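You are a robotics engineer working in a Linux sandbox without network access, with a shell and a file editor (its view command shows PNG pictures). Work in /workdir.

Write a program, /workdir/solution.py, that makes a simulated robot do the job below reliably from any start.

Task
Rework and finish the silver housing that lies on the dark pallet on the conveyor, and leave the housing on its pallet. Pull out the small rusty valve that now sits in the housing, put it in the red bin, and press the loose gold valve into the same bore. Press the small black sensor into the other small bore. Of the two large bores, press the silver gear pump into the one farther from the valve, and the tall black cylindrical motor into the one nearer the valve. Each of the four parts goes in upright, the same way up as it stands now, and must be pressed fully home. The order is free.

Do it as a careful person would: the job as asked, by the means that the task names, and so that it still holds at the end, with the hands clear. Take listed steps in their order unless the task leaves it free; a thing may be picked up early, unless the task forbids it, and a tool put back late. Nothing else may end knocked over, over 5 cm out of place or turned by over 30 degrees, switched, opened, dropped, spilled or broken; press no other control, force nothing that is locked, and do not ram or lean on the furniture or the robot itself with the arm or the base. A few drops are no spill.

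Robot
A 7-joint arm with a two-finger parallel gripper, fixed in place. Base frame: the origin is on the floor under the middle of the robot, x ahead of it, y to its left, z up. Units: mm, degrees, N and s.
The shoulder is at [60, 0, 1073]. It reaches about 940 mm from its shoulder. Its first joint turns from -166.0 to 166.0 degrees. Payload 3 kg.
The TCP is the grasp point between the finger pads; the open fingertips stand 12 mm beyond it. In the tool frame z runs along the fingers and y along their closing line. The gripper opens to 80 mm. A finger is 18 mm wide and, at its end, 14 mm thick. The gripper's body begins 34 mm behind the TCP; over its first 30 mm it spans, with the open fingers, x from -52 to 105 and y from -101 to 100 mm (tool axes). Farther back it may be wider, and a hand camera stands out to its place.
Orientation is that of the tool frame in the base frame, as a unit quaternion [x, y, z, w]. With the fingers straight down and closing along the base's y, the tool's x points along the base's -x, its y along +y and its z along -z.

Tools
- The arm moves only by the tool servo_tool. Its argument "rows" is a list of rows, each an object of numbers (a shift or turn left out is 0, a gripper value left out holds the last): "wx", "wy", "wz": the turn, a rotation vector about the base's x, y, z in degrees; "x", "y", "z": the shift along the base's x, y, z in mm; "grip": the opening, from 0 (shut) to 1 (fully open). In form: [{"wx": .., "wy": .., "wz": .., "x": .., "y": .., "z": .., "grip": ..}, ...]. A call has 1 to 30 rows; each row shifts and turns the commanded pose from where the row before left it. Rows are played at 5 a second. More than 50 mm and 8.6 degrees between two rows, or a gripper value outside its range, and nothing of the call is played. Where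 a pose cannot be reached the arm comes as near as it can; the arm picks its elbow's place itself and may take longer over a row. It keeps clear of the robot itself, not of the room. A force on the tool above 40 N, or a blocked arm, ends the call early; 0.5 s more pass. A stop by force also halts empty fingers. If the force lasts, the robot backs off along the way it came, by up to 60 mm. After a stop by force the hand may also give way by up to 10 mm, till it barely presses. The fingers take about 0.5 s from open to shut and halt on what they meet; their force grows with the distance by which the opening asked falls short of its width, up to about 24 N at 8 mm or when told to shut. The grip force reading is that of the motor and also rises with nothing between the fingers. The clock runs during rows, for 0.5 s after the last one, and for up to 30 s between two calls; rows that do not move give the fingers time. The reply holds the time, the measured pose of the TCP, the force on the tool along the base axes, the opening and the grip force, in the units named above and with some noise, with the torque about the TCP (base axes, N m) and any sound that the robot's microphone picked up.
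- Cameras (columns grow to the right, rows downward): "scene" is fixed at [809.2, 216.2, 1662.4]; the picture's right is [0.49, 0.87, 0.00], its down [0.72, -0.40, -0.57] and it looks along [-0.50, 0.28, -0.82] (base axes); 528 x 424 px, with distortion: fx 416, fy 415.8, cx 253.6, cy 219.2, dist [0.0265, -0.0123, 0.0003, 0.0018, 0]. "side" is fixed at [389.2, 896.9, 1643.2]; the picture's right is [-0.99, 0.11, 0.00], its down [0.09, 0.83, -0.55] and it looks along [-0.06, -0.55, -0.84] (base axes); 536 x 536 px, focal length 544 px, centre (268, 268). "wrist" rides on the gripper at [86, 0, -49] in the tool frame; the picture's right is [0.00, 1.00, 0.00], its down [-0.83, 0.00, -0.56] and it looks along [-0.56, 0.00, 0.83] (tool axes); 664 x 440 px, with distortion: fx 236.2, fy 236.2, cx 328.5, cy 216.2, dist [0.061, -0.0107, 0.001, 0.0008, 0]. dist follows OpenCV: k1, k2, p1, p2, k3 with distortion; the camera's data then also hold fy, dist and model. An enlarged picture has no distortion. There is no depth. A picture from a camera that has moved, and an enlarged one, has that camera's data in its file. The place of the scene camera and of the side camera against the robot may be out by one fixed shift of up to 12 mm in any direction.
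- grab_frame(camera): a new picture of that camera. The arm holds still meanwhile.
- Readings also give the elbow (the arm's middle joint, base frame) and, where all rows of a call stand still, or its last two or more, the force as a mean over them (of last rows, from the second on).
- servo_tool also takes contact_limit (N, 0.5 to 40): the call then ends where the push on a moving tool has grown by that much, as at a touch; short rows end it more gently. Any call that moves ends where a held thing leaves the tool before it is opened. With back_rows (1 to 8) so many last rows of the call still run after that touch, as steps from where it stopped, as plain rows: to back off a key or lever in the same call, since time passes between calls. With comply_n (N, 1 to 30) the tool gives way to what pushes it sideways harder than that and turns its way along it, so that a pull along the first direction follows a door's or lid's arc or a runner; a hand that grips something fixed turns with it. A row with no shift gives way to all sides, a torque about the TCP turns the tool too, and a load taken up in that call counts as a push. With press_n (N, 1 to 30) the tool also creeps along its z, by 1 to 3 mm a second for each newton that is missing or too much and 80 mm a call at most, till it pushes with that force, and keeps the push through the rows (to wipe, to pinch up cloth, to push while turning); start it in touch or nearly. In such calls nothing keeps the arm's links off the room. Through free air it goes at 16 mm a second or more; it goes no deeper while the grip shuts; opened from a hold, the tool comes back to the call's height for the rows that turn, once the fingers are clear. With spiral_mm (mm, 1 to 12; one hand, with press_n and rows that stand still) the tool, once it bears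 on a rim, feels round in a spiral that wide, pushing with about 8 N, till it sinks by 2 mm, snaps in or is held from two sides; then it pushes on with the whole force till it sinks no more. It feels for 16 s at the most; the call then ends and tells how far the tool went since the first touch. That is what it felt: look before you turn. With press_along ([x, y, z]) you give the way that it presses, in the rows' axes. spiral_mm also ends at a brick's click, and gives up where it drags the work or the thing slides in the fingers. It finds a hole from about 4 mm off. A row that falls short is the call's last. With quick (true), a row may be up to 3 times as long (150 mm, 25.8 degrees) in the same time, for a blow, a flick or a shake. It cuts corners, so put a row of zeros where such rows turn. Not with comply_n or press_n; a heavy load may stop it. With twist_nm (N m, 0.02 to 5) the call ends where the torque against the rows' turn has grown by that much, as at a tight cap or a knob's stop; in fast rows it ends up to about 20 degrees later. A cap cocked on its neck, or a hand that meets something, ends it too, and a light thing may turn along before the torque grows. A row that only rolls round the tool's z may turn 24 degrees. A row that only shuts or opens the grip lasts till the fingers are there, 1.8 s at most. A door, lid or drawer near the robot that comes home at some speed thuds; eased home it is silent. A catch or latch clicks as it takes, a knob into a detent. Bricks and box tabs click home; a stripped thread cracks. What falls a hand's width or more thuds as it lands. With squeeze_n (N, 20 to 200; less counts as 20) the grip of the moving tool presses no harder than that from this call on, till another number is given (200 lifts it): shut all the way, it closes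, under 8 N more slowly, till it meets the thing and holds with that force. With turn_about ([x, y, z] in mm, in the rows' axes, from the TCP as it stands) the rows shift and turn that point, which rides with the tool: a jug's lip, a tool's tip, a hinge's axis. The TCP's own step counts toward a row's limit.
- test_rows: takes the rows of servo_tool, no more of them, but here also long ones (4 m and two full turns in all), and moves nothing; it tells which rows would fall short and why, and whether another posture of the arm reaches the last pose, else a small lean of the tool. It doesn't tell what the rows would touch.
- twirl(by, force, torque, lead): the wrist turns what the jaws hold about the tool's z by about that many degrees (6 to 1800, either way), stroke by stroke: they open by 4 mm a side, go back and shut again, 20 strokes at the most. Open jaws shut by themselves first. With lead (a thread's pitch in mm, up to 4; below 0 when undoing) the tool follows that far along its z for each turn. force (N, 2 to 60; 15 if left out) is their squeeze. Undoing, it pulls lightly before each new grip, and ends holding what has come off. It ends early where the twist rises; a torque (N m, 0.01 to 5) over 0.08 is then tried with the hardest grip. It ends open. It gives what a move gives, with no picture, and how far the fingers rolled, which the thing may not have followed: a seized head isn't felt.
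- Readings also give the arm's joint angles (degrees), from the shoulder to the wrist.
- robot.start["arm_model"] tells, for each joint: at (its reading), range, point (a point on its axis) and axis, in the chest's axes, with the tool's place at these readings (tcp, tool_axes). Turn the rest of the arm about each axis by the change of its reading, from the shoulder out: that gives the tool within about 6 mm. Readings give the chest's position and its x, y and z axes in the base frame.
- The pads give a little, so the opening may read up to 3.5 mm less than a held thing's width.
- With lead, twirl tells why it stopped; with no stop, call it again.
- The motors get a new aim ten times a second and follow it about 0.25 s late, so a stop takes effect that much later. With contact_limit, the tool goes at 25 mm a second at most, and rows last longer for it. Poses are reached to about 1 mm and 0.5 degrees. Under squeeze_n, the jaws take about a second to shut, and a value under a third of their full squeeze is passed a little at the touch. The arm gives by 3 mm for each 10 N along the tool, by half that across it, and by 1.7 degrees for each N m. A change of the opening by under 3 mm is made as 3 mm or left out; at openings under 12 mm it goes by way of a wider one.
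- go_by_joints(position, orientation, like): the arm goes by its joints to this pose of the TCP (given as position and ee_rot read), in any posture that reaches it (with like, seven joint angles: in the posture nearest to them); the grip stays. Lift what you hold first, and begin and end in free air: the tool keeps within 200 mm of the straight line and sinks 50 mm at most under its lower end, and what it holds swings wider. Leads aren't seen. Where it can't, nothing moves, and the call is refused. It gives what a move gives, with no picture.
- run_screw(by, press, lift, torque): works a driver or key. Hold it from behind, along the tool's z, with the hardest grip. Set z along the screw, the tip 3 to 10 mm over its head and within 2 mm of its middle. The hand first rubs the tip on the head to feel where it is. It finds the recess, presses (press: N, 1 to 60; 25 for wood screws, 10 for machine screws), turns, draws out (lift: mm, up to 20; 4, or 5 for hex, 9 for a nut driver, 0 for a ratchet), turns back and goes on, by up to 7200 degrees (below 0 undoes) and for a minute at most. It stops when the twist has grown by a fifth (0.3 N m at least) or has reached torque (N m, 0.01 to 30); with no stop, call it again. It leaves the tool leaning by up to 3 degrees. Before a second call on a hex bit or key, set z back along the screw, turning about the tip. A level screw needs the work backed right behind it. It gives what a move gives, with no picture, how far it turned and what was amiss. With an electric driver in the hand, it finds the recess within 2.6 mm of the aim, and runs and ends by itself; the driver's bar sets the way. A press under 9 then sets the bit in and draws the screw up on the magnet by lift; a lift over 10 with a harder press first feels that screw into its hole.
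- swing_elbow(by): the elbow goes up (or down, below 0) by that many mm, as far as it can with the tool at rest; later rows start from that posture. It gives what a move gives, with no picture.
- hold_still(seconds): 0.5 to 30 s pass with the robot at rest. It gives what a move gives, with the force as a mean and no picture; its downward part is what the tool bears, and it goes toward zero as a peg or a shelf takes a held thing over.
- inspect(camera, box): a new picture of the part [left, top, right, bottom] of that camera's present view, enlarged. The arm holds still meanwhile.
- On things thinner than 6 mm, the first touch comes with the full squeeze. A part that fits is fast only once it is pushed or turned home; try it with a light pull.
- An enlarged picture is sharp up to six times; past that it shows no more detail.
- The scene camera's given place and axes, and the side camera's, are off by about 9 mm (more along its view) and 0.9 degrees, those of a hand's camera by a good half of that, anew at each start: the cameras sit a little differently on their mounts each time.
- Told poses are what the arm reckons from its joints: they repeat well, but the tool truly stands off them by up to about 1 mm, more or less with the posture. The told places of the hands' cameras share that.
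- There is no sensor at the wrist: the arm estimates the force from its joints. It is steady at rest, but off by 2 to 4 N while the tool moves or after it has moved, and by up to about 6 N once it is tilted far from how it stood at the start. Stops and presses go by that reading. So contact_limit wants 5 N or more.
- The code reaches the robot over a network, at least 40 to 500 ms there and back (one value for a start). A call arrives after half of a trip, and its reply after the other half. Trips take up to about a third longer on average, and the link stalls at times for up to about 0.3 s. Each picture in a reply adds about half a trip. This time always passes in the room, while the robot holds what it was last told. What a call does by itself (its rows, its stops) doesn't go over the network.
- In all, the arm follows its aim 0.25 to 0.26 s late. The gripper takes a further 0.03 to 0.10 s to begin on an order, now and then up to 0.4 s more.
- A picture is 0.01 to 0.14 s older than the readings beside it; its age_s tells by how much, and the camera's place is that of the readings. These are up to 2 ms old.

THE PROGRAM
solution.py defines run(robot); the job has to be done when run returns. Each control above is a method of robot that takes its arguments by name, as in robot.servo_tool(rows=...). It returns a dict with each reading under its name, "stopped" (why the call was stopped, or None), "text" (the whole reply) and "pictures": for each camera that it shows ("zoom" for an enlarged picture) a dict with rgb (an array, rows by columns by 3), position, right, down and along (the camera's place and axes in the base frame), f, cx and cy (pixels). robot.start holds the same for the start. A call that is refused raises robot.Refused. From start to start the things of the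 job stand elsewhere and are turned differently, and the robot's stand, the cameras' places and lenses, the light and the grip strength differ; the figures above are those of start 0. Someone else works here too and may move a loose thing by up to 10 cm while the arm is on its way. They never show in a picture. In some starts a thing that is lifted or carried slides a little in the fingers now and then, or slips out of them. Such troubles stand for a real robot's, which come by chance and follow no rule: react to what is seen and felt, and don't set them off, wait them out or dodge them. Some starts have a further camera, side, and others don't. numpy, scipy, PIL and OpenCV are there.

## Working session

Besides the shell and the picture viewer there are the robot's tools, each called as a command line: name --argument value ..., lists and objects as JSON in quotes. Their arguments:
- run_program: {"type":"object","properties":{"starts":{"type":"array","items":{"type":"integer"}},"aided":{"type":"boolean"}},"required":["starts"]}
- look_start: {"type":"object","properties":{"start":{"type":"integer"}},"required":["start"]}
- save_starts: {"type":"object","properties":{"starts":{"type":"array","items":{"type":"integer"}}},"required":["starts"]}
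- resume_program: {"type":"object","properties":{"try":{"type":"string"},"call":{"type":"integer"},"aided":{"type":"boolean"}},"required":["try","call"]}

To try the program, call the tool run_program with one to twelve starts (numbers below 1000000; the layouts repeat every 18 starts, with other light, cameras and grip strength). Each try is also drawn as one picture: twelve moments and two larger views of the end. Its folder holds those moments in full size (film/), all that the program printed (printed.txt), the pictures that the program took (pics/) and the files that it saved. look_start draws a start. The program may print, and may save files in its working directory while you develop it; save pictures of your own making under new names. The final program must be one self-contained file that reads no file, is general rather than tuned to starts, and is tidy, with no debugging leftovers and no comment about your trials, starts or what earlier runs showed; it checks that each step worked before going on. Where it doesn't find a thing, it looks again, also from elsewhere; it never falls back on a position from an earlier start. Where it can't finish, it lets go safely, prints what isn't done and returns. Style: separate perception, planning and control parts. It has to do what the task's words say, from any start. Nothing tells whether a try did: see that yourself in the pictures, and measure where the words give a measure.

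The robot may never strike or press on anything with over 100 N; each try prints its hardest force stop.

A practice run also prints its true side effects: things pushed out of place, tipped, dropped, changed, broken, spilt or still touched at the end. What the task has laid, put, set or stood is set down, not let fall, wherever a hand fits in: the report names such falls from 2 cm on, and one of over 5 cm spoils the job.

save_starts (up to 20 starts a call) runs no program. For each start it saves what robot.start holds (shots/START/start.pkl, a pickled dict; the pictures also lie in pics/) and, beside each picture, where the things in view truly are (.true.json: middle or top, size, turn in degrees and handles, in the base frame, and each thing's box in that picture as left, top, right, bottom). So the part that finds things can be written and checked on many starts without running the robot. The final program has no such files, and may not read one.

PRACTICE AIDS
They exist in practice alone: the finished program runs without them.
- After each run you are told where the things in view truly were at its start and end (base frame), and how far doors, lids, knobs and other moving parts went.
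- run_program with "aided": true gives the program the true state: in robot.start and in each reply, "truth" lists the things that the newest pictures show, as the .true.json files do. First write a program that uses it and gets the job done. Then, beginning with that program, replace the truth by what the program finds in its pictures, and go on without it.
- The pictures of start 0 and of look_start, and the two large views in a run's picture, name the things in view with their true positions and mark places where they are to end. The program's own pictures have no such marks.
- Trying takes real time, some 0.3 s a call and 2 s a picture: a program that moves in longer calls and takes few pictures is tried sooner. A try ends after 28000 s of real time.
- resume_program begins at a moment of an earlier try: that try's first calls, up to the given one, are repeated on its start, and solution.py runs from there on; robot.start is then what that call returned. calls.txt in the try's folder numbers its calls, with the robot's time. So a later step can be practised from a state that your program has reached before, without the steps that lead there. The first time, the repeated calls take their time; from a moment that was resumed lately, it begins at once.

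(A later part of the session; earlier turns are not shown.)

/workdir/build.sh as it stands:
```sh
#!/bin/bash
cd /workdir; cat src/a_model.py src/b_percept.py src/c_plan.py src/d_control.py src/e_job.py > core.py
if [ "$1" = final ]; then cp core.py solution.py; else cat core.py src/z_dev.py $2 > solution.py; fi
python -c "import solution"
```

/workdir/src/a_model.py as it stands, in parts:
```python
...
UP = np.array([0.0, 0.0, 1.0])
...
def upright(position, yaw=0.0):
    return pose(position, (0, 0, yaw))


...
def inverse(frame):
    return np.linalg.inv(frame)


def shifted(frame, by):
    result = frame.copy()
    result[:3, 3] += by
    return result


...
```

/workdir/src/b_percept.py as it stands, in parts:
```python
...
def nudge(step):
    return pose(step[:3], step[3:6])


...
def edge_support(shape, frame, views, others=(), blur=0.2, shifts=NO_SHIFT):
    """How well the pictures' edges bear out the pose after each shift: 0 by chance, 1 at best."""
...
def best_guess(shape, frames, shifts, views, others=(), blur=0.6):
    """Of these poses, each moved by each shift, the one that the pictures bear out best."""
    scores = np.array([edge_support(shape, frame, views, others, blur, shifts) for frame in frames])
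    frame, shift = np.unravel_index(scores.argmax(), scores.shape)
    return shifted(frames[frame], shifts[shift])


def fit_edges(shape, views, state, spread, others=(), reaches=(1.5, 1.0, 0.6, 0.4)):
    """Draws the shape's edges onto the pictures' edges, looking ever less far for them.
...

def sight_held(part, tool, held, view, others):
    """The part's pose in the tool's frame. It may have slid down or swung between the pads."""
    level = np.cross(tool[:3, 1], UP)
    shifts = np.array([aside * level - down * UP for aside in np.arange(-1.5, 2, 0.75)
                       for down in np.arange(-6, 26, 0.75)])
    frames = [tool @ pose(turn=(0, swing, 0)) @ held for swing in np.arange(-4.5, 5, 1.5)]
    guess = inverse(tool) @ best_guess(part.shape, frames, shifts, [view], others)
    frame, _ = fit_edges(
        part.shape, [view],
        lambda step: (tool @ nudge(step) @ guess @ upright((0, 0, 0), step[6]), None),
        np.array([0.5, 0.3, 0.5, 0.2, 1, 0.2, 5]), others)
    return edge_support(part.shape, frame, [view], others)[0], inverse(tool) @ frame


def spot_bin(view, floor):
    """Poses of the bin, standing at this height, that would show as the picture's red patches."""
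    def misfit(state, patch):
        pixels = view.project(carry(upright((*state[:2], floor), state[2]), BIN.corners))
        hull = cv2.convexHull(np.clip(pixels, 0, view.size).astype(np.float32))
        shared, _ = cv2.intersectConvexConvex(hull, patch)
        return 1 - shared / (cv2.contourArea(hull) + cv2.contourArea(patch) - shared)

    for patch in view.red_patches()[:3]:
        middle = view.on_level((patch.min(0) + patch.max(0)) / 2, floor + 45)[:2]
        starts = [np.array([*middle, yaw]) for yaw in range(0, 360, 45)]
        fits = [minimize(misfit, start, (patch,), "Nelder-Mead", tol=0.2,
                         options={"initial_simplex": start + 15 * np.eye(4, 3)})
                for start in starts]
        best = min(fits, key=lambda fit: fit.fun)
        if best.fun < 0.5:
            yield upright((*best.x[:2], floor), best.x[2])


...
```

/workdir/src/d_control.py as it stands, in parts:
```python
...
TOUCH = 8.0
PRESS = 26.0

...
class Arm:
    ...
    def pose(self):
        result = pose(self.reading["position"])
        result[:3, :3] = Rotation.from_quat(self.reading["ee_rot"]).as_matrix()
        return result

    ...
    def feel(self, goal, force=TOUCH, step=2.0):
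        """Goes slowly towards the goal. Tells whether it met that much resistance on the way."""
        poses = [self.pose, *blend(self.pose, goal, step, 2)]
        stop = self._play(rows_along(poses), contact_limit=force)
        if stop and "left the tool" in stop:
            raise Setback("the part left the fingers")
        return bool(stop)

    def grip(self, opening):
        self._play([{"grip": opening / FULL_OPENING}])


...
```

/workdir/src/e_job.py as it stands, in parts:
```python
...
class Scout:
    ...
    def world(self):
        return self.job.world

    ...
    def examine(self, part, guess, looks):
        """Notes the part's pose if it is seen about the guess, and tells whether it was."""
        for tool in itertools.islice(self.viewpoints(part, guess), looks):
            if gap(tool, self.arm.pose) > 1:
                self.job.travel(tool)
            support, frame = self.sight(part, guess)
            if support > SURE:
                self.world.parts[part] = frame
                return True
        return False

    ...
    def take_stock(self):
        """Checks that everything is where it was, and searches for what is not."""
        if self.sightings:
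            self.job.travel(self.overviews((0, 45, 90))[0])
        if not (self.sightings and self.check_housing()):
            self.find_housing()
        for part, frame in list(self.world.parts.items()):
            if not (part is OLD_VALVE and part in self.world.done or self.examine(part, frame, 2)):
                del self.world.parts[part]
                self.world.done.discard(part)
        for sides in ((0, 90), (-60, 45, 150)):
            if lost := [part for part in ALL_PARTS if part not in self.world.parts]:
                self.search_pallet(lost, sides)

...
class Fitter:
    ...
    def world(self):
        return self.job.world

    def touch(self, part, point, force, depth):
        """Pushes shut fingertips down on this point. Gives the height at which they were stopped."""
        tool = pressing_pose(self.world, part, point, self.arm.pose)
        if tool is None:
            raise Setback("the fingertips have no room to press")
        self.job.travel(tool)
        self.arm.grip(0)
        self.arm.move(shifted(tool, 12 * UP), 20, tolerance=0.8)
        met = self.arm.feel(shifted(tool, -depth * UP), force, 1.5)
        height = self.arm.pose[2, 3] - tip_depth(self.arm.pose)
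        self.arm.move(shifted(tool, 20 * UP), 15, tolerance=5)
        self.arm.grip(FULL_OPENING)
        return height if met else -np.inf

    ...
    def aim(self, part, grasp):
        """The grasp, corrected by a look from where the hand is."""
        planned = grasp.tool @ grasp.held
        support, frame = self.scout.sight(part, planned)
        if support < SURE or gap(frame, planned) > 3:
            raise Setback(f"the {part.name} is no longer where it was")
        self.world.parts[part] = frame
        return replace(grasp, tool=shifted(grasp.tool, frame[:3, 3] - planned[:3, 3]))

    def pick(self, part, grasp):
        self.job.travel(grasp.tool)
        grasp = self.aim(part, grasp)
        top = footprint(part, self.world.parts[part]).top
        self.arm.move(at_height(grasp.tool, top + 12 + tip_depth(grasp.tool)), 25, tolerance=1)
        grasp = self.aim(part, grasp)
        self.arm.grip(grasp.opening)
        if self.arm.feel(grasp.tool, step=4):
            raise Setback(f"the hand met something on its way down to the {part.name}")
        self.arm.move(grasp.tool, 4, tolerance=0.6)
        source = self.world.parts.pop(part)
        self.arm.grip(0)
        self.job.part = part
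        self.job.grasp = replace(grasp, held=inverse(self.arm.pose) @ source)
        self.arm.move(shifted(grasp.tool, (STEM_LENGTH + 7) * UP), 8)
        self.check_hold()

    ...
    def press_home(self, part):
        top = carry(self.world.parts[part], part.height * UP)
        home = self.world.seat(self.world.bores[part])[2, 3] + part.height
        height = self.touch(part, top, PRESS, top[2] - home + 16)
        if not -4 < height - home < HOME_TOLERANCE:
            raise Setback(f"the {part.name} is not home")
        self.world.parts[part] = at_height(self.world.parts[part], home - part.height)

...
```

View /workdir/view/held.png

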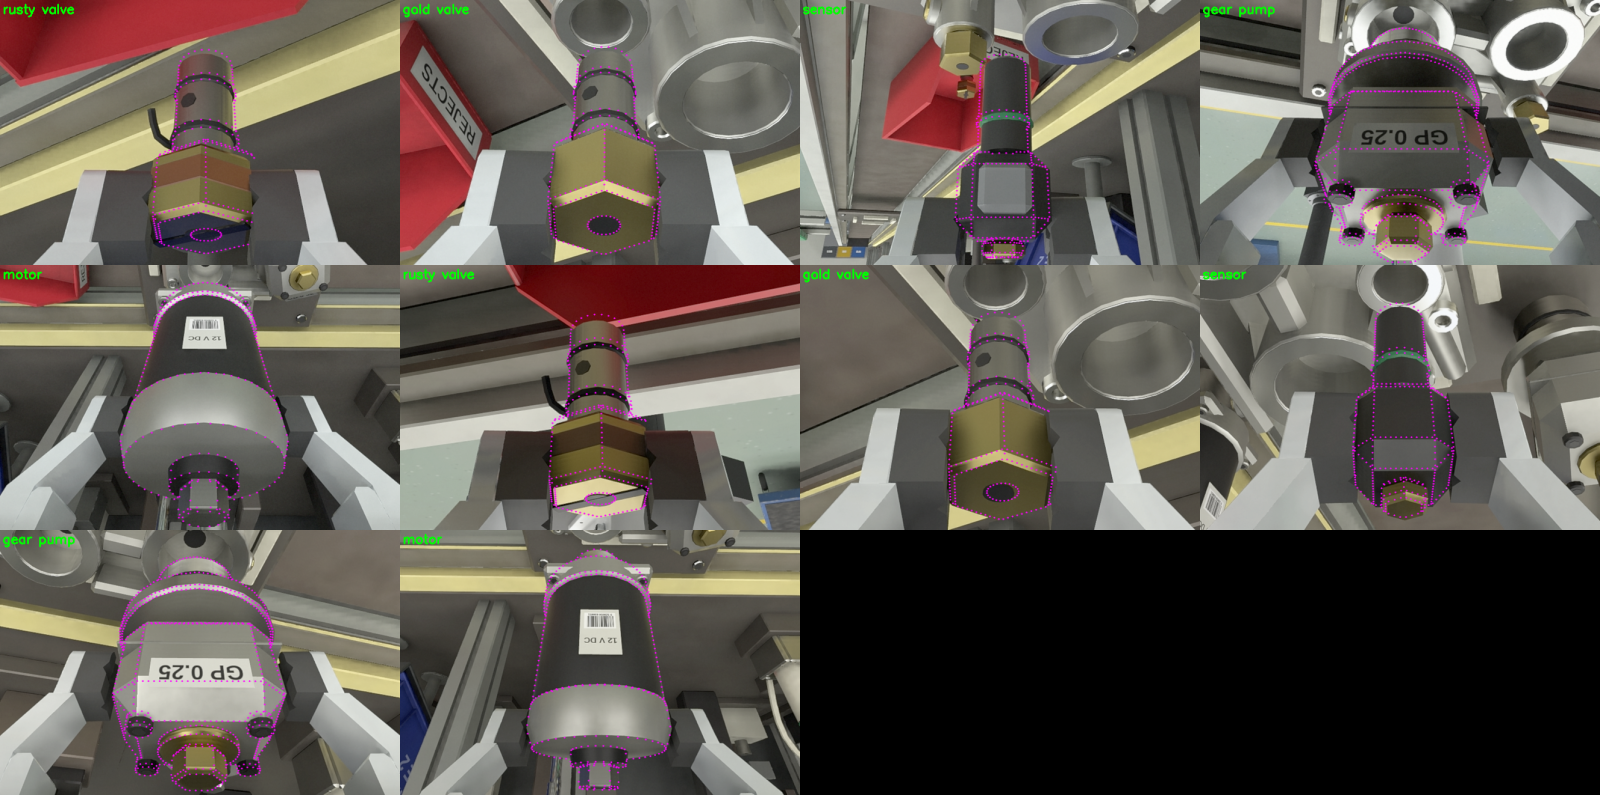

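```bash
cd /workdir && export OMP_NUM_THREADS=1 OPENBLAS_NUM_THREADS=1 && python - <<'EOF'
import re
def sub(path, old, new):
    s=open(path).read(); assert s.count(old)==1,(path,old,s.count(old)); open(path,'w').write(s.replace(old,new))
s=open('src/b_percept.py').read()
a=s.index('def sight_held('); b=s.index('def spot_bin(')
s=s[:a]+'''def sight_held(part, tool, held, view, others):
    """The part's pose in the tool's frame: as before, unless it has clearly slid or swung."""
    def refined(guess):
        frame, _ = fit_edges(
            part.shape, [view],
            lambda step: (tool @ nudge(step) @ guess @ upright((0, 0, 0), step[6]), None),
            np.array([0.3, 0.3, 0.3, 0.2, 0.5, 0.2, 5]), others)
        return edge_support(part.shape, frame, [view], others)[0], inverse(tool) @ frame

    slides = np.outer(np.arange(-26, 7, 0.75), UP)
    frames = [tool @ pose(turn=(0, swing, 0)) @ held for swing in np.arange(-12, 13, 1.5)]
    moved = refined(inverse(tool) @ best_guess(part.shape, frames, slides, [view], others))
    support, _ = refined(held)
    return moved if moved[0] > support + 0.1 else (support, held)


'''+s[b:]
open('src/b_percept.py','w').write(s)
sub('src/e_job.py','''        self.world.parts[part] = frame
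        return replace(grasp, tool=shifted(grasp.tool, frame[:3, 3] - planned[:3, 3]))
''','''        return replace(grasp, tool=shifted(grasp.tool, frame[:3, 3] - planned[:3, 3]))
''')
sub('src/e_job.py','''        source = self.world.parts.pop(part)
        self.arm.grip(0)
''','''        del self.world.parts[part]
        self.arm.grip(0)
''')
sub('src/e_job.py','held=inverse(self.arm.pose) @ source)','held=inverse(self.arm.pose) @ grasp.tool @ grasp.held)')
sub('src/e_job.py','''        met = self.arm.feel(shifted(tool, -depth * UP), force, 1.5)''','''        self.arm.feel(shifted(tool, -depth * UP), force, 1.5)''')
sub('src/e_job.py','return height if met else -np.inf','return height')
sub('src/e_job.py','top[2] - home + 16','top[2] - home + 28')
sub('src/d_control.py','PRESS = 26.0','PRESS = 28.0')
EOF
./build.sh && python t10.py 010_start0 010_start1 | cut -c1-110
```

```text
rusty valve [0.22, 0.27, 0.27] 0.46 [0. 0. 0.] [0. 0. 0.] [0. 0. 0.]
rusty valve [0.29, 0.41, 0.41] 0.53 [0. 0. 0.] [0. 0. 0.] [0. 0. 0.]
rusty valve [0.18, 0.25, 0.32] 0.40 [0. 0. 0.] [0. 0. 0.] [0. 0. 0.]
gold valve [0.63, 0.66, 0.64] 0.63 [0. 0. 0.] [0. 0. 0.] [0. 0. 0.]
gold valve [0.61, 0.59, 0.51] 0.64 [0. 0. 0.] [0. 0. 0.] [0. 0. 0.]
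gold valve [0.66, 0.66, 0.58] 0.66 [0. 0. 0.] [0. 0. 0.] [0. 0. 0.]
gold valve [0.68, 0.65, 0.5] 0.79 [0. 0. 0.] [0. 0. 0.] [0. 0. 0.]
sensor [0.55, 0.57, 0.47] 0.66 [0. 0. 0.] [0. 0. 0.] [0. 0. 0.]
sensor [0.22, 0.27, 0.3] 0.60 [0. 0. 0.] [0. 0. 0.] [0. 0. 0.]
sensor [0.15, 0.16, 0.2] 0.48 [0. 0. 0.] [0. 0. 0.] [0. 0. 0.]
sensor [0.12, 0.17, 0.24] 0.53 [0. 0. 0.] [0. 0. 0.] [0. 0. 0.]
gear pump [0.44, 0.58, 0.58] 0.44 [0. 0. 0.] [0. 0. 0.] [0. 0. 0.]
gear pump [0.13, 0.18, 0.2] 0.37 [0. 0. 0.] [0. 0. 0.] [0. 0. 0.]
gear pump [0.14, 0.18, 0.2] 0.34 [0. 0. 0.] [0. 0. 0.] [0. 0. 0.]
gear pump [0.13, 0.18, 0.19] 0.28 [0. 0. 0.] [0. 0. 0.] [0. 0. 0.]
motor [0.7, 0.74, 0.78] 0.74 [0. 0. 0.] [0. 0. 0.] [0. 0. 0.]
motor [0.76, 0.78, 0.76] 0.76 [0. 0. 0.] [0. 0. 0.] [0. 0. 0.]
motor [0.7, 0.73, 0.74] 0.76 [0. 0. 0.] [0. 0. 0.] [0. 0. 0.]
motor [0.73, 0.76, 0.75] 0.74 [0. 0. 0.] [0. 0. 0.] [0. 0. 0.]
rusty valve [0.28, 0.43, 0.41] 0.55 [0. 0. 0.] [0. 0. 0.] [0. 0. 0.]
rusty valve [0.28, 0.33, 0.32] 0.47 [0. 0. 0.] [0. 0. 0.] [0. 0. 0.]
rusty valve [0.2, 0.27, 0.34] 0.48 [0. 0. 0.] [0. 0. 0.] [0. 0. 0.]
gold valve [0.35, 0.47, 0.48] 0.57 [0. 0. 0.] [0. 0. 0.] [0. 0. 0.]
gold valve [0.38, 0.46, 0.46] 0.61 [0. 0. 0.] [0. 0. 0.] [0. 0. 0.]
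gold valve [0.45, 0.52, 0.49] 0.60 [0. 0. 0.] [0. 0. 0.] [0. 0. 0.]
gold valve [0.48, 0.51, 0.49] 0.62 [0. 0. 0.] [0. 0. 0.] [0. 0. 0.]
gold valve [0.47, 0.51, 0.48] 0.69 [0. 0. 0.] [0. 0. 0.] [0. 0. 0.]
sensor [0.21, 0.31, 0.34] 0.56 [0. 0. 0.] [0. 0. 0.] [0. 0. 0.]
sensor [0.32, 0.49, 0.45] 0.71 [0. 0. 0.] [0. 0. 0.] [0. 0. 0.]
sensor [0.23, 0.27, 0.26] 0.59 [0. 0. 0.] [0. 0. 0.] [0. 0. 0.]
sensor [0.23, 0.28, 0.35] 0.56 [0. 0. 0.] [0. 0. 0.] [0. 0. 0.]
gear pump [0.42, 0.53, 0.54] 0.49 [0. 0. 0.] [0. 0. 0.] [0. 0. 0.]
gear pump [0.47, 0.55, 0.54] 0.49 [0. 0. 0.] [0. 0. 0.] [0. 0. 0.]
gear pump [0.43, 0.54, 0.55] 0.50 [0. 0. 0.] [0. 0. 0.] [0. 0. 0.]
gear pump [0.37, 0.49, 0.49] 0.50 [0. 0. 0.] [0. 0. 0.] [0. 0. 0.]
motor [0.71, 0.73, 0.72] 0.74 [0. 0. 0.] [0. 0. 0.] [0. 0. 0.]
motor [0.71, 0.72, 0.7] 0.74 [0. 0. 0.] [0. 0. 0.] [0. 0. 0.]
motor [0.74, 0.76, 0.74] 0.76 [0. 0. 0.] [0. 0. 0.] [0. 0. 0.]
motor [0.65, 0.66, 0.65] 0.68 [0. 0. 0.] [0. 0. 0.] [0. 0. 0.]
```

run_program --starts '[2,3,4,5,6,7,8,9,10,11,12,13]' --aided true

```text
start 2: the program ran to its end; ended at 340 s after 237 calls; force stops 0; side effects: none; picture: runs/011_start2/film.png
truly, at the start (base frame, mm): rusty valve with a torn seal middle [413.0, 472.0, 919.0], turned -45.0 degrees; red reject bin middle [682.0, 251.0, 849.0], turned 61.0 degrees; non-return valve middle [520.0, 548.0, 897.0], turned -45.0 degrees; valve bore of housing four four one six top [413.0, 472.0, 898.0], turned -45.0 degrees; clutch sensor middle [484.0, 608.0, 902.0], turned 169.0 degrees; sensor bore of housing four four one six top [371.0, 512.0, 898.0], turned -45.0 degrees; gear pump middle [272.0, 527.0, 917.0], turned -45.0 degrees; pump bore of housing four four one six top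 [368.0, 573.0, 898.0], turned -45.0 degrees; pump motor middle [408.0, 663.0, 939.0], turned -45.0 degrees; motor bore of housing four four one six top [433.0, 525.0, 898.0], turned -45.0 degrees; valve-fitted housing middle [396.0, 537.0, 901.0], turned -45.0 degrees; hanging air screwdriver four middle [710.0, 407.0, 1352.0], slid to -0.0 (shut 0.0, open 200.0); workpiece pallet middle [396.0, 537.0, 874.0], turned -45.0 degrees
truly, at the end (base frame, mm): rusty valve with a torn seal middle [711.0, 250.0, 835.0], turned -43.0 degrees; red reject bin middle [682.0, 251.0, 849.0], turned 61.0 degrees; non-return valve middle [413.0, 473.0, 919.0], turned -45.0 degrees; valve bore of housing four four one six top [413.0, 473.0, 898.0], turned -45.0 degrees; clutch sensor middle [372.0, 513.0, 924.0], turned 169.0 degrees; sensor bore of housing four four one six top [371.0, 512.0, 898.0], turned -45.0 degrees; gear pump middle [368.0, 573.0, 939.0], turned -31.0 degrees; pump bore of housing four four one six top [368.0, 573.0, 898.0], turned -45.0 degrees; pump motor middle [435.0, 527.0, 961.0], turned -45.0 degrees; motor bore of housing four four one six top [434.0, 526.0, 898.0], turned -45.0 degrees; valve-fitted housing middle [396.0, 538.0, 901.0], turned -45.0 degrees; workpiece pallet middle [396.0, 537.0, 874.0], turned -45.0 degrees; hanging air screwdriver four middle [710.0, 407.0, 1352.0], slid to -0.0 (shut 0.0, open 200.0); grease cartridge middle [368.0, 933.0, 965.0], turned -45.0 degrees
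truly, parts that move: hanging air screwdriver four slides from 0 (shut) to 200 (open) mm: -0 at the start, -0 to -0 on the way, -0 at the end
The housing is finished.

start 3: the program ran to its end; ended at 499 s after 289 calls; force stops 0; side effects: pump m was not pressed home; picture: runs/011_start3/film.png
truly, at the start (base frame, mm): rusty valve with a torn seal middle [236.0, 508.0, 919.0], turned -45.0 degrees; red reject bin middle [459.0, 385.0, 849.0], turned 43.0 degrees; non-return valve middle [343.0, 583.0, 897.0], turned -45.0 degrees; valve bore of housing four four one six top [236.0, 508.0, 898.0], turned -45.0 degrees; clutch sensor middle [272.0, 656.0, 902.0], turned 125.0 degrees; sensor bore of housing four four one six top [194.0, 547.0, 898.0], turned -45.0 degrees; gear pump middle [95.0, 562.0, 917.0], turned -45.0 degrees; pump bore of housing four four one six top [191.0, 608.0, 898.0], turned -45.0 degrees; pump motor middle [231.0, 698.0, 939.0], turned -45.0 degrees; motor bore of housing four four one six top [257.0, 561.0, 898.0], turned -45.0 degrees; valve-fitted housing middle [219.0, 573.0, 901.0], turned -45.0 degrees; workpiece pallet middle [219.0, 573.0, 874.0], turned -45.0 degrees
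truly, at the end (base frame, mm): rusty valve with a torn seal middle [484.0, 375.0, 835.0], turned -60.0 degrees; red reject bin middle [459.0, 385.0, 849.0], turned 43.0 degrees; non-return valve middle [237.0, 508.0, 919.0], turned -45.0 degrees; valve bore of housing four four one six top [236.0, 508.0, 898.0], turned -45.0 degrees; clutch sensor middle [194.0, 546.0, 924.0], turned 125.0 degrees; sensor bore of housing four four one six top [194.0, 547.0, 898.0], turned -45.0 degrees; gear pump middle [26.0, 567.0, 905.0], turned -56.0 degrees; pump bore of housing four four one six top [191.0, 608.0, 898.0], turned -45.0 degrees; pump motor middle [259.0, 562.0, 961.0], turned -44.0 degrees; motor bore of housing four four one six top [257.0, 561.0, 898.0], turned -45.0 degrees; valve-fitted housing middle [219.0, 573.0, 901.0], turned -45.0 degrees; workpiece pallet middle [219.0, 573.0, 874.0], turned -45.0 degrees; grease cartridge middle [191.0, 969.0, 965.0], turned -45.0 degrees
Setback: a move was stopped: stopped in row 7: the held thing left the tool; the commanded pose is now the measured one
Not done: gear pump

start 4: the program ran to its end; ended at 562 s after 331 calls; force stops 1, the hardest at 40 N; side effects: sensor m was not pressed home; picture: runs/011_start4/film.png
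truly, at the start (base frame, mm): rusty valve with a torn seal middle [307.0, 366.0, 919.0], turned -45.0 degrees; red reject bin middle [581.0, 149.0, 849.0], turned -139.0 degrees; non-return valve middle [414.0, 442.0, 897.0], turned -45.0 degrees; valve bore of housing four four one six top [307.0, 366.0, 898.0], turned -45.0 degrees; clutch sensor middle [357.0, 515.0, 902.0], turned 99.0 degrees; sensor bore of housing four four one six top [264.0, 406.0, 898.0], turned -45.0 degrees; gear pump middle [166.0, 421.0, 917.0], turned -45.0 degrees; pump bore of housing four four one six top [262.0, 467.0, 898.0], turned -45.0 degrees; pump motor middle [302.0, 556.0, 939.0], turned -45.0 degrees; motor bore of housing four four one six top [327.0, 419.0, 898.0], turned -45.0 degrees; hanging air screwdriver four middle [604.0, 301.0, 1352.0], slid to -0.0 (shut 0.0, open 200.0); raw casting middle [809.0, 314.0, 1018.0], turned -45.0 degrees; valve-fitted housing middle [290.0, 431.0, 901.0], turned -45.0 degrees; parts crate middle [850.0, 355.0, 1127.0], turned -45.0 degrees; workpiece pallet middle [290.0, 431.0, 874.0], turned -45.0 degrees; raw casting middle [877.0, 382.0, 1070.0], turned -45.0 degrees
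truly, at the end (base frame, mm): rusty valve with a torn seal middle [574.0, 176.0, 835.0], turned -30.0 degrees; red reject bin middle [581.0, 149.0, 849.0], turned -139.0 degrees; non-return valve middle [307.0, 367.0, 919.0], turned -45.0 degrees; valve bore of housing four four one six top [307.0, 366.0, 898.0], turned -45.0 degrees; clutch sensor middle [393.0, 509.0, 886.0], turned 73.0 degrees; sensor bore of housing four four one six top [265.0, 406.0, 898.0], turned -45.0 degrees; gear pump middle [262.0, 468.0, 939.0], turned -31.0 degrees; pump bore of housing four four one six top [262.0, 467.0, 898.0], turned -45.0 degrees; pump motor middle [330.0, 421.0, 961.0], turned -45.0 degrees; motor bore of housing four four one six top [327.0, 419.0, 898.0], turned -45.0 degrees; valve-fitted housing middle [290.0, 431.0, 901.0], turned -45.0 degrees; workpiece pallet middle [290.0, 431.0, 874.0], turned -45.0 degrees; grease cartridge middle [262.0, 827.0, 965.0], turned -45.0 degrees
truly, parts that move: hanging air screwdriver four slides from 0 (shut) to 200 (open) mm: -0 at the start, -0 to -0 on the way, -0 at the end
Setback: a move was stopped: stopped in row 4: the held thing left the tool; the commanded pose is now the measured one
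Not done: sensor

start 5: the program ran to its end; ended at 331 s after 249 calls; force stops 0; side effects: none; picture: runs/011_start5/film.png
truly, at the start (base frame, mm): rusty valve with a torn seal middle [342.0, 472.0, 919.0], turned -45.0 degrees; red reject bin middle [676.0, 193.0, 849.0], turned 46.0 degrees; non-return valve middle [449.0, 548.0, 897.0], turned -45.0 degrees; valve bore of housing four four one six top [342.0, 472.0, 898.0], turned -45.0 degrees; clutch sensor middle [399.0, 598.0, 902.0], turned -45.0 degrees; sensor bore of housing four four one six top [300.0, 512.0, 898.0], turned -45.0 degrees; gear pump middle [201.0, 527.0, 917.0], turned -45.0 degrees; pump bore of housing four four one six top [297.0, 573.0, 898.0], turned -45.0 degrees; pump motor middle [354.0, 653.0, 939.0], turned -130.0 degrees; motor bore of housing four four one six top [363.0, 526.0, 898.0], turned -45.0 degrees; valve-fitted housing middle [325.0, 538.0, 901.0], turned -45.0 degrees; workpiece pallet middle [325.0, 538.0, 874.0], turned -45.0 degrees
truly, at the end (base frame, mm): rusty valve with a torn seal middle [701.0, 183.0, 835.0], turned -60.0 degrees; red reject bin middle [676.0, 193.0, 849.0], turned 46.0 degrees; non-return valve middle [342.0, 474.0, 919.0], turned -45.0 degrees; valve bore of housing four four one six top [342.0, 473.0, 898.0], turned -45.0 degrees; clutch sensor middle [301.0, 512.0, 924.0], turned -45.0 degrees; sensor bore of housing four four one six top [300.0, 512.0, 898.0], turned -45.0 degrees; gear pump middle [296.0, 574.0, 939.0], turned -45.0 degrees; pump bore of housing four four one six top [297.0, 573.0, 898.0], turned -45.0 degrees; pump motor middle [364.0, 526.0, 961.0], turned -130.0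 degrees; motor bore of housing four four one six top [363.0, 526.0, 898.0], turned -45.0 degrees; valve-fitted housing middle [325.0, 538.0, 901.0], turned -45.0 degrees; workpiece pallet middle [325.0, 538.0, 874.0], turned -45.0 degrees; hanging air screwdriver four middle [639.0, 408.0, 1352.0], slid to -0.0 (shut 0.0, open 200.0); grease cartridge middle [297.0, 933.0, 965.0], turned -45.0 degrees
truly, parts that move: hanging air screwdriver four slides from 0 (shut) to 200 (open) mm: -0 at the start, -0 to -0 on the way, -0 at the end
The housing is finished.

start 6: the program ran to its end; ended at 411 s after 231 calls; force stops 1, the hardest at 40 N; side effects: none; picture: runs/011_start6/film.png
truly, at the start (base frame, mm): rusty valve with a torn seal middle [307.0, 508.0, 919.0], turned -45.0 degrees; red reject bin middle [457.0, 413.0, 849.0], turned 132.0 degrees; non-return valve middle [413.0, 584.0, 897.0], turned -45.0 degrees; valve bore of housing four four one six top [307.0, 508.0, 898.0], turned -45.0 degrees; clutch sensor middle [386.0, 635.0, 902.0], turned 124.0 degrees; sensor bore of housing four four one six top [264.0, 547.0, 898.0], turned -45.0 degrees; gear pump middle [166.0, 562.0, 917.0], turned -45.0 degrees; pump bore of housing four four one six top [261.0, 608.0, 898.0], turned -45.0 degrees; pump motor middle [302.0, 698.0, 939.0], turned -45.0 degrees; motor bore of housing four four one six top [327.0, 561.0, 898.0], turned -45.0 degrees; valve-fitted housing middle [290.0, 573.0, 901.0], turned -45.0 degrees; workpiece pallet middle [290.0, 573.0, 874.0], turned -45.0 degrees
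truly, at the end (base frame, mm): rusty valve with a torn seal middle [482.0, 421.0, 835.0], turned -118.0 degrees; red reject bin middle [457.0, 413.0, 849.0], turned 132.0 degrees; non-return valve middle [307.0, 508.0, 919.0], turned -45.0 degrees; valve bore of housing four four one six top [307.0, 508.0, 898.0], turned -45.0 degrees; clutch sensor middle [264.0, 547.0, 924.0], turned 124.0 degrees; sensor bore of housing four four one six top [264.0, 548.0, 898.0], turned -45.0 degrees; gear pump middle [263.0, 610.0, 939.0], turned -30.0 degrees; pump bore of housing four four one six top [261.0, 608.0, 898.0], turned -45.0 degrees; pump motor middle [329.0, 563.0, 961.0], turned -45.0 degrees; motor bore of housing four four one six top [327.0, 561.0, 898.0], turned -45.0 degrees; valve-fitted housing middle [290.0, 573.0, 901.0], turned -45.0 degrees; workpiece pallet middle [290.0, 573.0, 874.0], turned -45.0 degrees; grease cartridge middle [261.0, 969.0, 965.0], turned -45.0 degrees
The housing is finished.

start 7: the program ran to its end; ended at 409 s after 244 calls; force stops 0; side effects: none; picture: runs/011_start7/film.png
truly, at the start (base frame, mm): rusty valve with a torn seal middle [342.0, 472.0, 919.0], turned -45.0 degrees; red reject bin middle [567.0, 287.0, 849.0], turned -53.0 degrees; non-return valve middle [449.0, 548.0, 897.0], turned -45.0 degrees; valve bore of housing four four one six top [342.0, 472.0, 898.0], turned -45.0 degrees; clutch sensor middle [400.0, 598.0, 902.0], turned -45.0 degrees; sensor bore of housing four four one six top [300.0, 512.0, 898.0], turned -45.0 degrees; gear pump middle [202.0, 527.0, 917.0], turned -45.0 degrees; pump bore of housing four four one six top [297.0, 573.0, 898.0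], turned -45.0 degrees; pump motor middle [337.0, 663.0, 939.0], turned -45.0 degrees; motor bore of housing four four one six top [363.0, 525.0, 898.0], turned -45.0 degrees
truly, at the end (base frame, mm): rusty valve with a torn seal middle [547.0, 272.0, 835.0], turned -45.0 degrees; red reject bin middle [567.0, 287.0, 849.0], turned -53.0 degrees; non-return valve middle [344.0, 473.0, 919.0], turned -45.0 degrees; valve bore of housing four four one six top [342.0, 472.0, 898.0], turned -45.0 degrees; clutch sensor middle [299.0, 511.0, 924.0], turned -45.0 degrees; sensor bore of housing four four one six top [300.0, 512.0, 898.0], turned -45.0 degrees; gear pump middle [297.0, 574.0, 939.0], turned -30.0 degrees; pump motor middle [364.0, 527.0, 961.0], turned -45.0 degrees; motor bore of housing four four one six top [363.0, 526.0, 898.0], turned -45.0 degrees; valve-fitted housing middle [325.0, 538.0, 901.0], turned -45.0 degrees; workpiece pallet middle [325.0, 537.0, 874.0], turned -45.0 degrees; hanging air screwdriver four middle [639.0, 407.0, 1352.0], slid to -0.0 (shut 0.0, open 200.0); grease cartridge middle [297.0, 933.0, 965.0], turned -45.0 degrees
truly, parts that move: hanging air screwdriver four slides from 0 (shut) to 200 (open) mm: -0 at the start, -0 to -0 on the way, -0 at the end
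The housing is finished.

start 8: the program ran to its end; ended at 333 s after 247 calls; force stops 0; side effects: none; picture: runs/011_start8/film.png
truly, at the start (base frame, mm): rusty valve with a torn seal middle [236.0, 508.0, 919.0], turned -45.0 degrees; red reject bin middle [458.0, 330.0, 849.0], turned 134.0 degrees; non-return valve middle [343.0, 583.0, 897.0], turned -45.0 degrees; valve bore of housing four four one six top [236.0, 508.0, 898.0], turned -45.0 degrees; clutch sensor middle [283.0, 662.0, 902.0], turned 160.0 degrees; sensor bore of housing four four one six top [194.0, 547.0, 898.0], turned -45.0 degrees; gear pump middle [95.0, 562.0, 917.0], turned -45.0 degrees; pump bore of housing four four one six top [191.0, 608.0, 898.0], turned -45.0 degrees; pump motor middle [231.0, 698.0, 939.0], turned -45.0 degrees; motor bore of housing four four one six top [257.0, 561.0, 898.0], turned -45.0 degrees; valve-fitted housing middle [219.0, 573.0, 901.0], turned -45.0 degrees; workpiece pallet middle [219.0, 573.0, 874.0], turned -45.0 degrees; parts crate middle [779.0, 497.0, 1127.0], turned -45.0 degrees
truly, at the end (base frame, mm): rusty valve with a torn seal middle [434.0, 305.0, 835.0], turned -30.0 degrees; red reject bin middle [458.0, 330.0, 849.0], turned 134.0 degrees; non-return valve middle [237.0, 509.0, 919.0], turned -45.0 degrees; valve bore of housing four four one six top [236.0, 508.0, 898.0], turned -45.0 degrees; clutch sensor middle [194.0, 549.0, 924.0], turned 160.0 degrees; sensor bore of housing four four one six top [194.0, 547.0, 898.0], turned -45.0 degrees; gear pump middle [192.0, 609.0, 939.0], turned -30.0 degrees; pump bore of housing four four one six top [191.0, 608.0, 898.0], turned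 -45.0 degrees; pump motor middle [259.0, 563.0, 961.0], turned -45.0 degrees; motor bore of housing four four one six top [257.0, 561.0, 898.0], turned -45.0 degrees; valve-fitted housing middle [219.0, 573.0, 901.0], turned -45.0 degrees; workpiece pallet middle [219.0, 573.0, 874.0], turned -45.0 degrees; grease cartridge middle [191.0, 969.0, 965.0], turned -45.0 degrees
truly, parts that move: hanging air screwdriver four slides from 0 (shut) to 200 (open) mm: -0 at the start, -0 to -0 on the way, -0 at the end
The housing is finished.

start 9: the program ran to its end; ended at 419 s after 251 calls; force stops 0; side effects: none; picture: runs/011_start9/film.png
truly, at the start (base frame, mm): rusty valve with a torn seal middle [307.0, 437.0, 919.0], turned -45.0 degrees; red reject bin middle [547.0, 283.0, 849.0], turned -145.0 degrees; non-return valve middle [414.0, 513.0, 897.0], turned -45.0 degrees; valve bore of housing four four one six top [307.0, 437.0, 898.0], turned -45.0 degrees; clutch sensor middle [245.0, 410.0, 902.0], turned -134.0 degrees; sensor bore of housing four four one six top [264.0, 477.0, 898.0], turned -45.0 degrees; gear pump middle [166.0, 491.0, 917.0], turned -45.0 degrees; pump bore of housing four four one six top [262.0, 537.0, 898.0], turned -45.0 degrees; pump motor middle [302.0, 627.0, 939.0], turned -45.0 degrees; motor bore of housing four four one six top [327.0, 490.0, 898.0], turned -45.0 degrees; valve-fitted housing middle [290.0, 502.0, 901.0], turned -45.0 degrees; workpiece pallet middle [290.0, 502.0, 874.0], turned -45.0 degrees
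truly, at the end (base frame, mm): rusty valve with a torn seal middle [535.0, 304.0, 835.0], turned -30.0 degrees; red reject bin middle [547.0, 283.0, 849.0], turned -145.0 degrees; non-return valve middle [307.0, 438.0, 919.0], turned -45.0 degrees; valve bore of housing four four one six top [307.0, 437.0, 898.0], turned -45.0 degrees; clutch sensor middle [263.0, 476.0, 924.0], turned -133.0 degrees; sensor bore of housing four four one six top [265.0, 477.0, 898.0], turned -45.0 degrees; gear pump middle [262.0, 538.0, 939.0], turned -30.0 degrees; pump bore of housing four four one six top [262.0, 538.0, 898.0], turned -45.0 degrees; pump motor middle [330.0, 492.0, 961.0], turned -45.0 degrees; motor bore of housing four four one six top [327.0, 490.0, 898.0], turned -45.0 degrees; valve-fitted housing middle [290.0, 502.0, 901.0], turned -45.0 degrees; workpiece pallet middle [290.0, 502.0, 874.0], turned -45.0 degrees; hanging air screwdriver four middle [604.0, 372.0, 1352.0], slid to -0.0 (shut 0.0, open 200.0); grease cartridge middle [262.0, 898.0, 965.0], turned -45.0 degrees
truly, parts that move: hanging air screwdriver four slides from 0 (shut) to 200 (open) mm: -0 at the start, -0 to -0 on the way, -0 at the end
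Setback: the views of the housing do not agree
The housing is finished.

start 10: the program ran to its end; ended at 303 s after 240 calls; force stops 0; side effects: none; picture: runs/011_start10/film.png
truly, at the start (base frame, mm): rusty valve with a torn seal middle [307.0, 508.0, 919.0], turned -45.0 degrees; red reject bin middle [459.0, 391.0, 849.0], turned 64.0 degrees; non-return valve middle [414.0, 583.0, 897.0], turned -45.0 degrees; valve bore of housing four four one six top [307.0, 508.0, 898.0], turned -45.0 degrees; clutch sensor middle [267.0, 441.0, 902.0], turned 115.0 degrees; sensor bore of housing four four one six top [264.0, 547.0, 898.0], turned -45.0 degrees; gear pump middle [166.0, 562.0, 917.0], turned -45.0 degrees; pump bore of housing four four one six top [262.0, 608.0, 898.0], turned -45.0 degrees; pump motor middle [302.0, 698.0, 939.0], turned -45.0 degrees; motor bore of housing four four one six top [327.0, 561.0, 898.0], turned -45.0 degrees; hanging air screwdriver four middle [604.0, 443.0, 1352.0], slid to -0.0 (shut 0.0, open 200.0); raw casting middle [809.0, 455.0, 1018.0], turned -45.0 degrees
truly, at the end (base frame, mm): rusty valve with a torn seal middle [488.0, 391.0, 835.0], turned -45.0 degrees; red reject bin middle [459.0, 391.0, 849.0], turned 64.0 degrees; non-return valve middle [307.0, 509.0, 919.0], turned -45.0 degrees; valve bore of housing four four one six top [307.0, 508.0, 898.0], turned -45.0 degrees; clutch sensor middle [264.0, 548.0, 924.0], turned 116.0 degrees; sensor bore of housing four four one six top [265.0, 547.0, 898.0], turned -45.0 degrees; gear pump middle [262.0, 609.0, 939.0], turned -30.0 degrees; pump bore of housing four four one six top [262.0, 608.0, 898.0], turned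 -45.0 degrees; pump motor middle [328.0, 562.0, 961.0], turned -45.0 degrees; valve-fitted housing middle [290.0, 573.0, 901.0], turned -45.0 degrees; workpiece pallet middle [290.0, 573.0, 874.0], turned -45.0 degrees; hanging air screwdriver four middle [604.0, 443.0, 1352.0], slid to -0.0 (shut 0.0, open 200.0); grease cartridge middle [262.0, 969.0, 965.0], turned -45.0 degrees
truly, parts that move: hanging air screwdriver four slides from 0 (shut) to 200 (open) mm: -0 at the start, -0 to -0 on the way, -0 at the end
The housing is finished.

start 11: the program ran to its end; ended at 367 s after 244 calls; force stops 0; side effects: none; picture: runs/011_start11/film.png
truly, at the start (base frame, mm): rusty valve with a torn seal middle [448.0, 508.0, 919.0], turned -45.0 degrees; red reject bin middle [629.0, 375.0, 849.0], turned -45.0 degrees; non-return valve middle [555.0, 584.0, 897.0], turned -45.0 degrees; valve bore of housing four four one six top [448.0, 508.0, 898.0], turned -45.0 degrees; clutch sensor middle [383.0, 485.0, 902.0], turned -161.0 degrees; sensor bore of housing four four one six top [406.0, 547.0, 898.0], turned -45.0 degrees; gear pump middle [307.0, 562.0, 917.0], turned -45.0 degrees; pump bore of housing four four one six top [403.0, 608.0, 898.0], turned -45.0 degrees; pump motor middle [443.0, 698.0, 939.0], turned -45.0 degrees; motor bore of housing four four one six top [469.0, 561.0, 898.0], turned -45.0 degrees; valve-fitted housing middle [431.0, 573.0, 901.0], turned -45.0 degrees; workpiece pallet middle [431.0, 573.0, 874.0], turned -45.0 degrees
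truly, at the end (base frame, mm): rusty valve with a torn seal middle [621.0, 349.0, 835.0], turned -30.0 degrees; red reject bin middle [629.0, 375.0, 849.0], turned -45.0 degrees; non-return valve middle [449.0, 507.0, 919.0], turned -45.0 degrees; valve bore of housing four four one six top [448.0, 508.0, 898.0], turned -45.0 degrees; clutch sensor middle [407.0, 549.0, 924.0], turned -161.0 degrees; sensor bore of housing four four one six top [406.0, 548.0, 898.0], turned -45.0 degrees; gear pump middle [404.0, 608.0, 939.0], turned -30.0 degrees; pump motor middle [471.0, 562.0, 961.0], turned -45.0 degrees; motor bore of housing four four one six top [469.0, 561.0, 898.0], turned -45.0 degrees; valve-fitted housing middle [431.0, 573.0, 901.0], turned -45.0 degrees; workpiece pallet middle [431.0, 573.0, 874.0], turned -45.0 degrees; grease cartridge middle [403.0, 969.0, 965.0], turned -45.0 degrees
The housing is finished.

start 12: the program ran to its end; ended at 338 s after 245 calls; force stops 0; side effects: none; picture: runs/011_start12/film.png
truly, at the start (base frame, mm): rusty valve with a torn seal middle [378.0, 508.0, 919.0], turned -45.0 degrees; red reject bin middle [603.0, 322.0, 849.0], turned -37.0 degrees; non-return valve middle [484.0, 583.0, 897.0], turned -45.0 degrees; valve bore of housing four four one six top [378.0, 508.0, 898.0], turned -45.0 degrees; clutch sensor middle [431.0, 638.0, 902.0], turned 165.0 degrees; sensor bore of housing four four one six top [335.0, 547.0, 898.0], turned -45.0 degrees; gear pump middle [237.0, 562.0, 917.0], turned -45.0 degrees; pump bore of housing four four one six top [332.0, 608.0, 898.0], turned -45.0 degrees; pump motor middle [373.0, 698.0, 939.0], turned -45.0 degrees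; motor bore of housing four four one six top [398.0, 561.0, 898.0], turned -45.0 degrees
truly, at the end (base frame, mm): rusty valve with a torn seal middle [588.0, 300.0, 835.0], turned -45.0 degrees; red reject bin middle [603.0, 322.0, 849.0], turned -37.0 degrees; non-return valve middle [378.0, 507.0, 919.0], turned -45.0 degrees; valve bore of housing four four one six top [378.0, 508.0, 898.0], turned -45.0 degrees; clutch sensor middle [334.0, 548.0, 924.0], turned 166.0 degrees; sensor bore of housing four four one six top [335.0, 547.0, 898.0], turned -45.0 degrees; gear pump middle [333.0, 608.0, 939.0], turned -30.0 degrees; pump bore of housing four four one six top [332.0, 608.0, 898.0], turned -45.0 degrees; pump motor middle [399.0, 562.0, 961.0], turned -45.0 degrees; motor bore of housing four four one six top [398.0, 561.0, 898.0], turned -45.0 degrees; valve-fitted housing middle [361.0, 573.0, 901.0], turned -45.0 degrees; workpiece pallet middle [361.0, 573.0, 874.0], turned -45.0 degrees; hanging air screwdriver four middle [675.0, 443.0, 1352.0], slid to -0.0 (shut 0.0, open 200.0); grease cartridge middle [332.0, 969.0, 965.0], turned -45.0 degrees
truly, parts that move: hanging air screwdriver four slides from 0 (shut) to 200 (open) mm: -0 at the start, -0 to -0 on the way, -0 at the end
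The housing is finished.

start 13: the program ran to its end; ended at 328 s after 238 calls; force stops 0; side effects: none; picture: runs/011_start13/film.png
truly, at the start (base frame, mm): rusty valve with a torn seal middle [378.0, 578.0, 919.0], turned -45.0 degrees; red reject bin middle [590.0, 413.0, 849.0], turned 16.0 degrees; non-return valve middle [484.0, 654.0, 897.0], turned -45.0 degrees; valve bore of housing four four one six top [378.0, 578.0, 898.0], turned -45.0 degrees; clutch sensor middle [438.0, 723.0, 902.0], turned -47.0 degrees; sensor bore of housing four four one six top [335.0, 618.0, 898.0], turned -45.0 degrees; gear pump middle [237.0, 633.0, 917.0], turned -45.0 degrees; pump bore of housing four four one six top [332.0, 679.0, 898.0], turned -45.0 degrees; pump motor middle [373.0, 769.0, 939.0], turned -45.0 degrees; motor bore of housing four four one six top [398.0, 631.0, 898.0], turned -45.0 degrees
truly, at the end (base frame, mm): rusty valve with a torn seal middle [609.0, 391.0, 835.0], turned -30.0 degrees; red reject bin middle [590.0, 413.0, 849.0], turned 16.0 degrees; non-return valve middle [378.0, 578.0, 919.0], turned -45.0 degrees; valve bore of housing four four one six top [378.0, 579.0, 898.0], turned -45.0 degrees; clutch sensor middle [336.0, 617.0, 924.0], turned -47.0 degrees; sensor bore of housing four four one six top [335.0, 618.0, 898.0], turned -45.0 degrees; gear pump middle [333.0, 679.0, 939.0], turned -30.0 degrees; pump bore of housing four four one six top [332.0, 679.0, 898.0], turned -45.0 degrees; pump motor middle [400.0, 634.0, 961.0], turned -43.0 degrees; motor bore of housing four four one six top [398.0, 632.0, 898.0], turned -45.0 degrees; valve-fitted housing middle [361.0,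 644.0, 901.0], turned -45.0 degrees; workpiece pallet middle [361.0, 643.0, 874.0], turned -45.0 degrees; hanging air screwdriver four middle [675.0, 513.0, 1352.0], slid to -0.0 (shut 0.0, open 200.0); grease cartridge middle [332.0, 1039.0, 965.0], turned -45.0 degrees
truly, parts that move: hanging air screwdriver four slides from 0 (shut) to 200 (open) mm: -0 at the start, -0 to -0 on the way, -0 at the end
The housing is finished.
```

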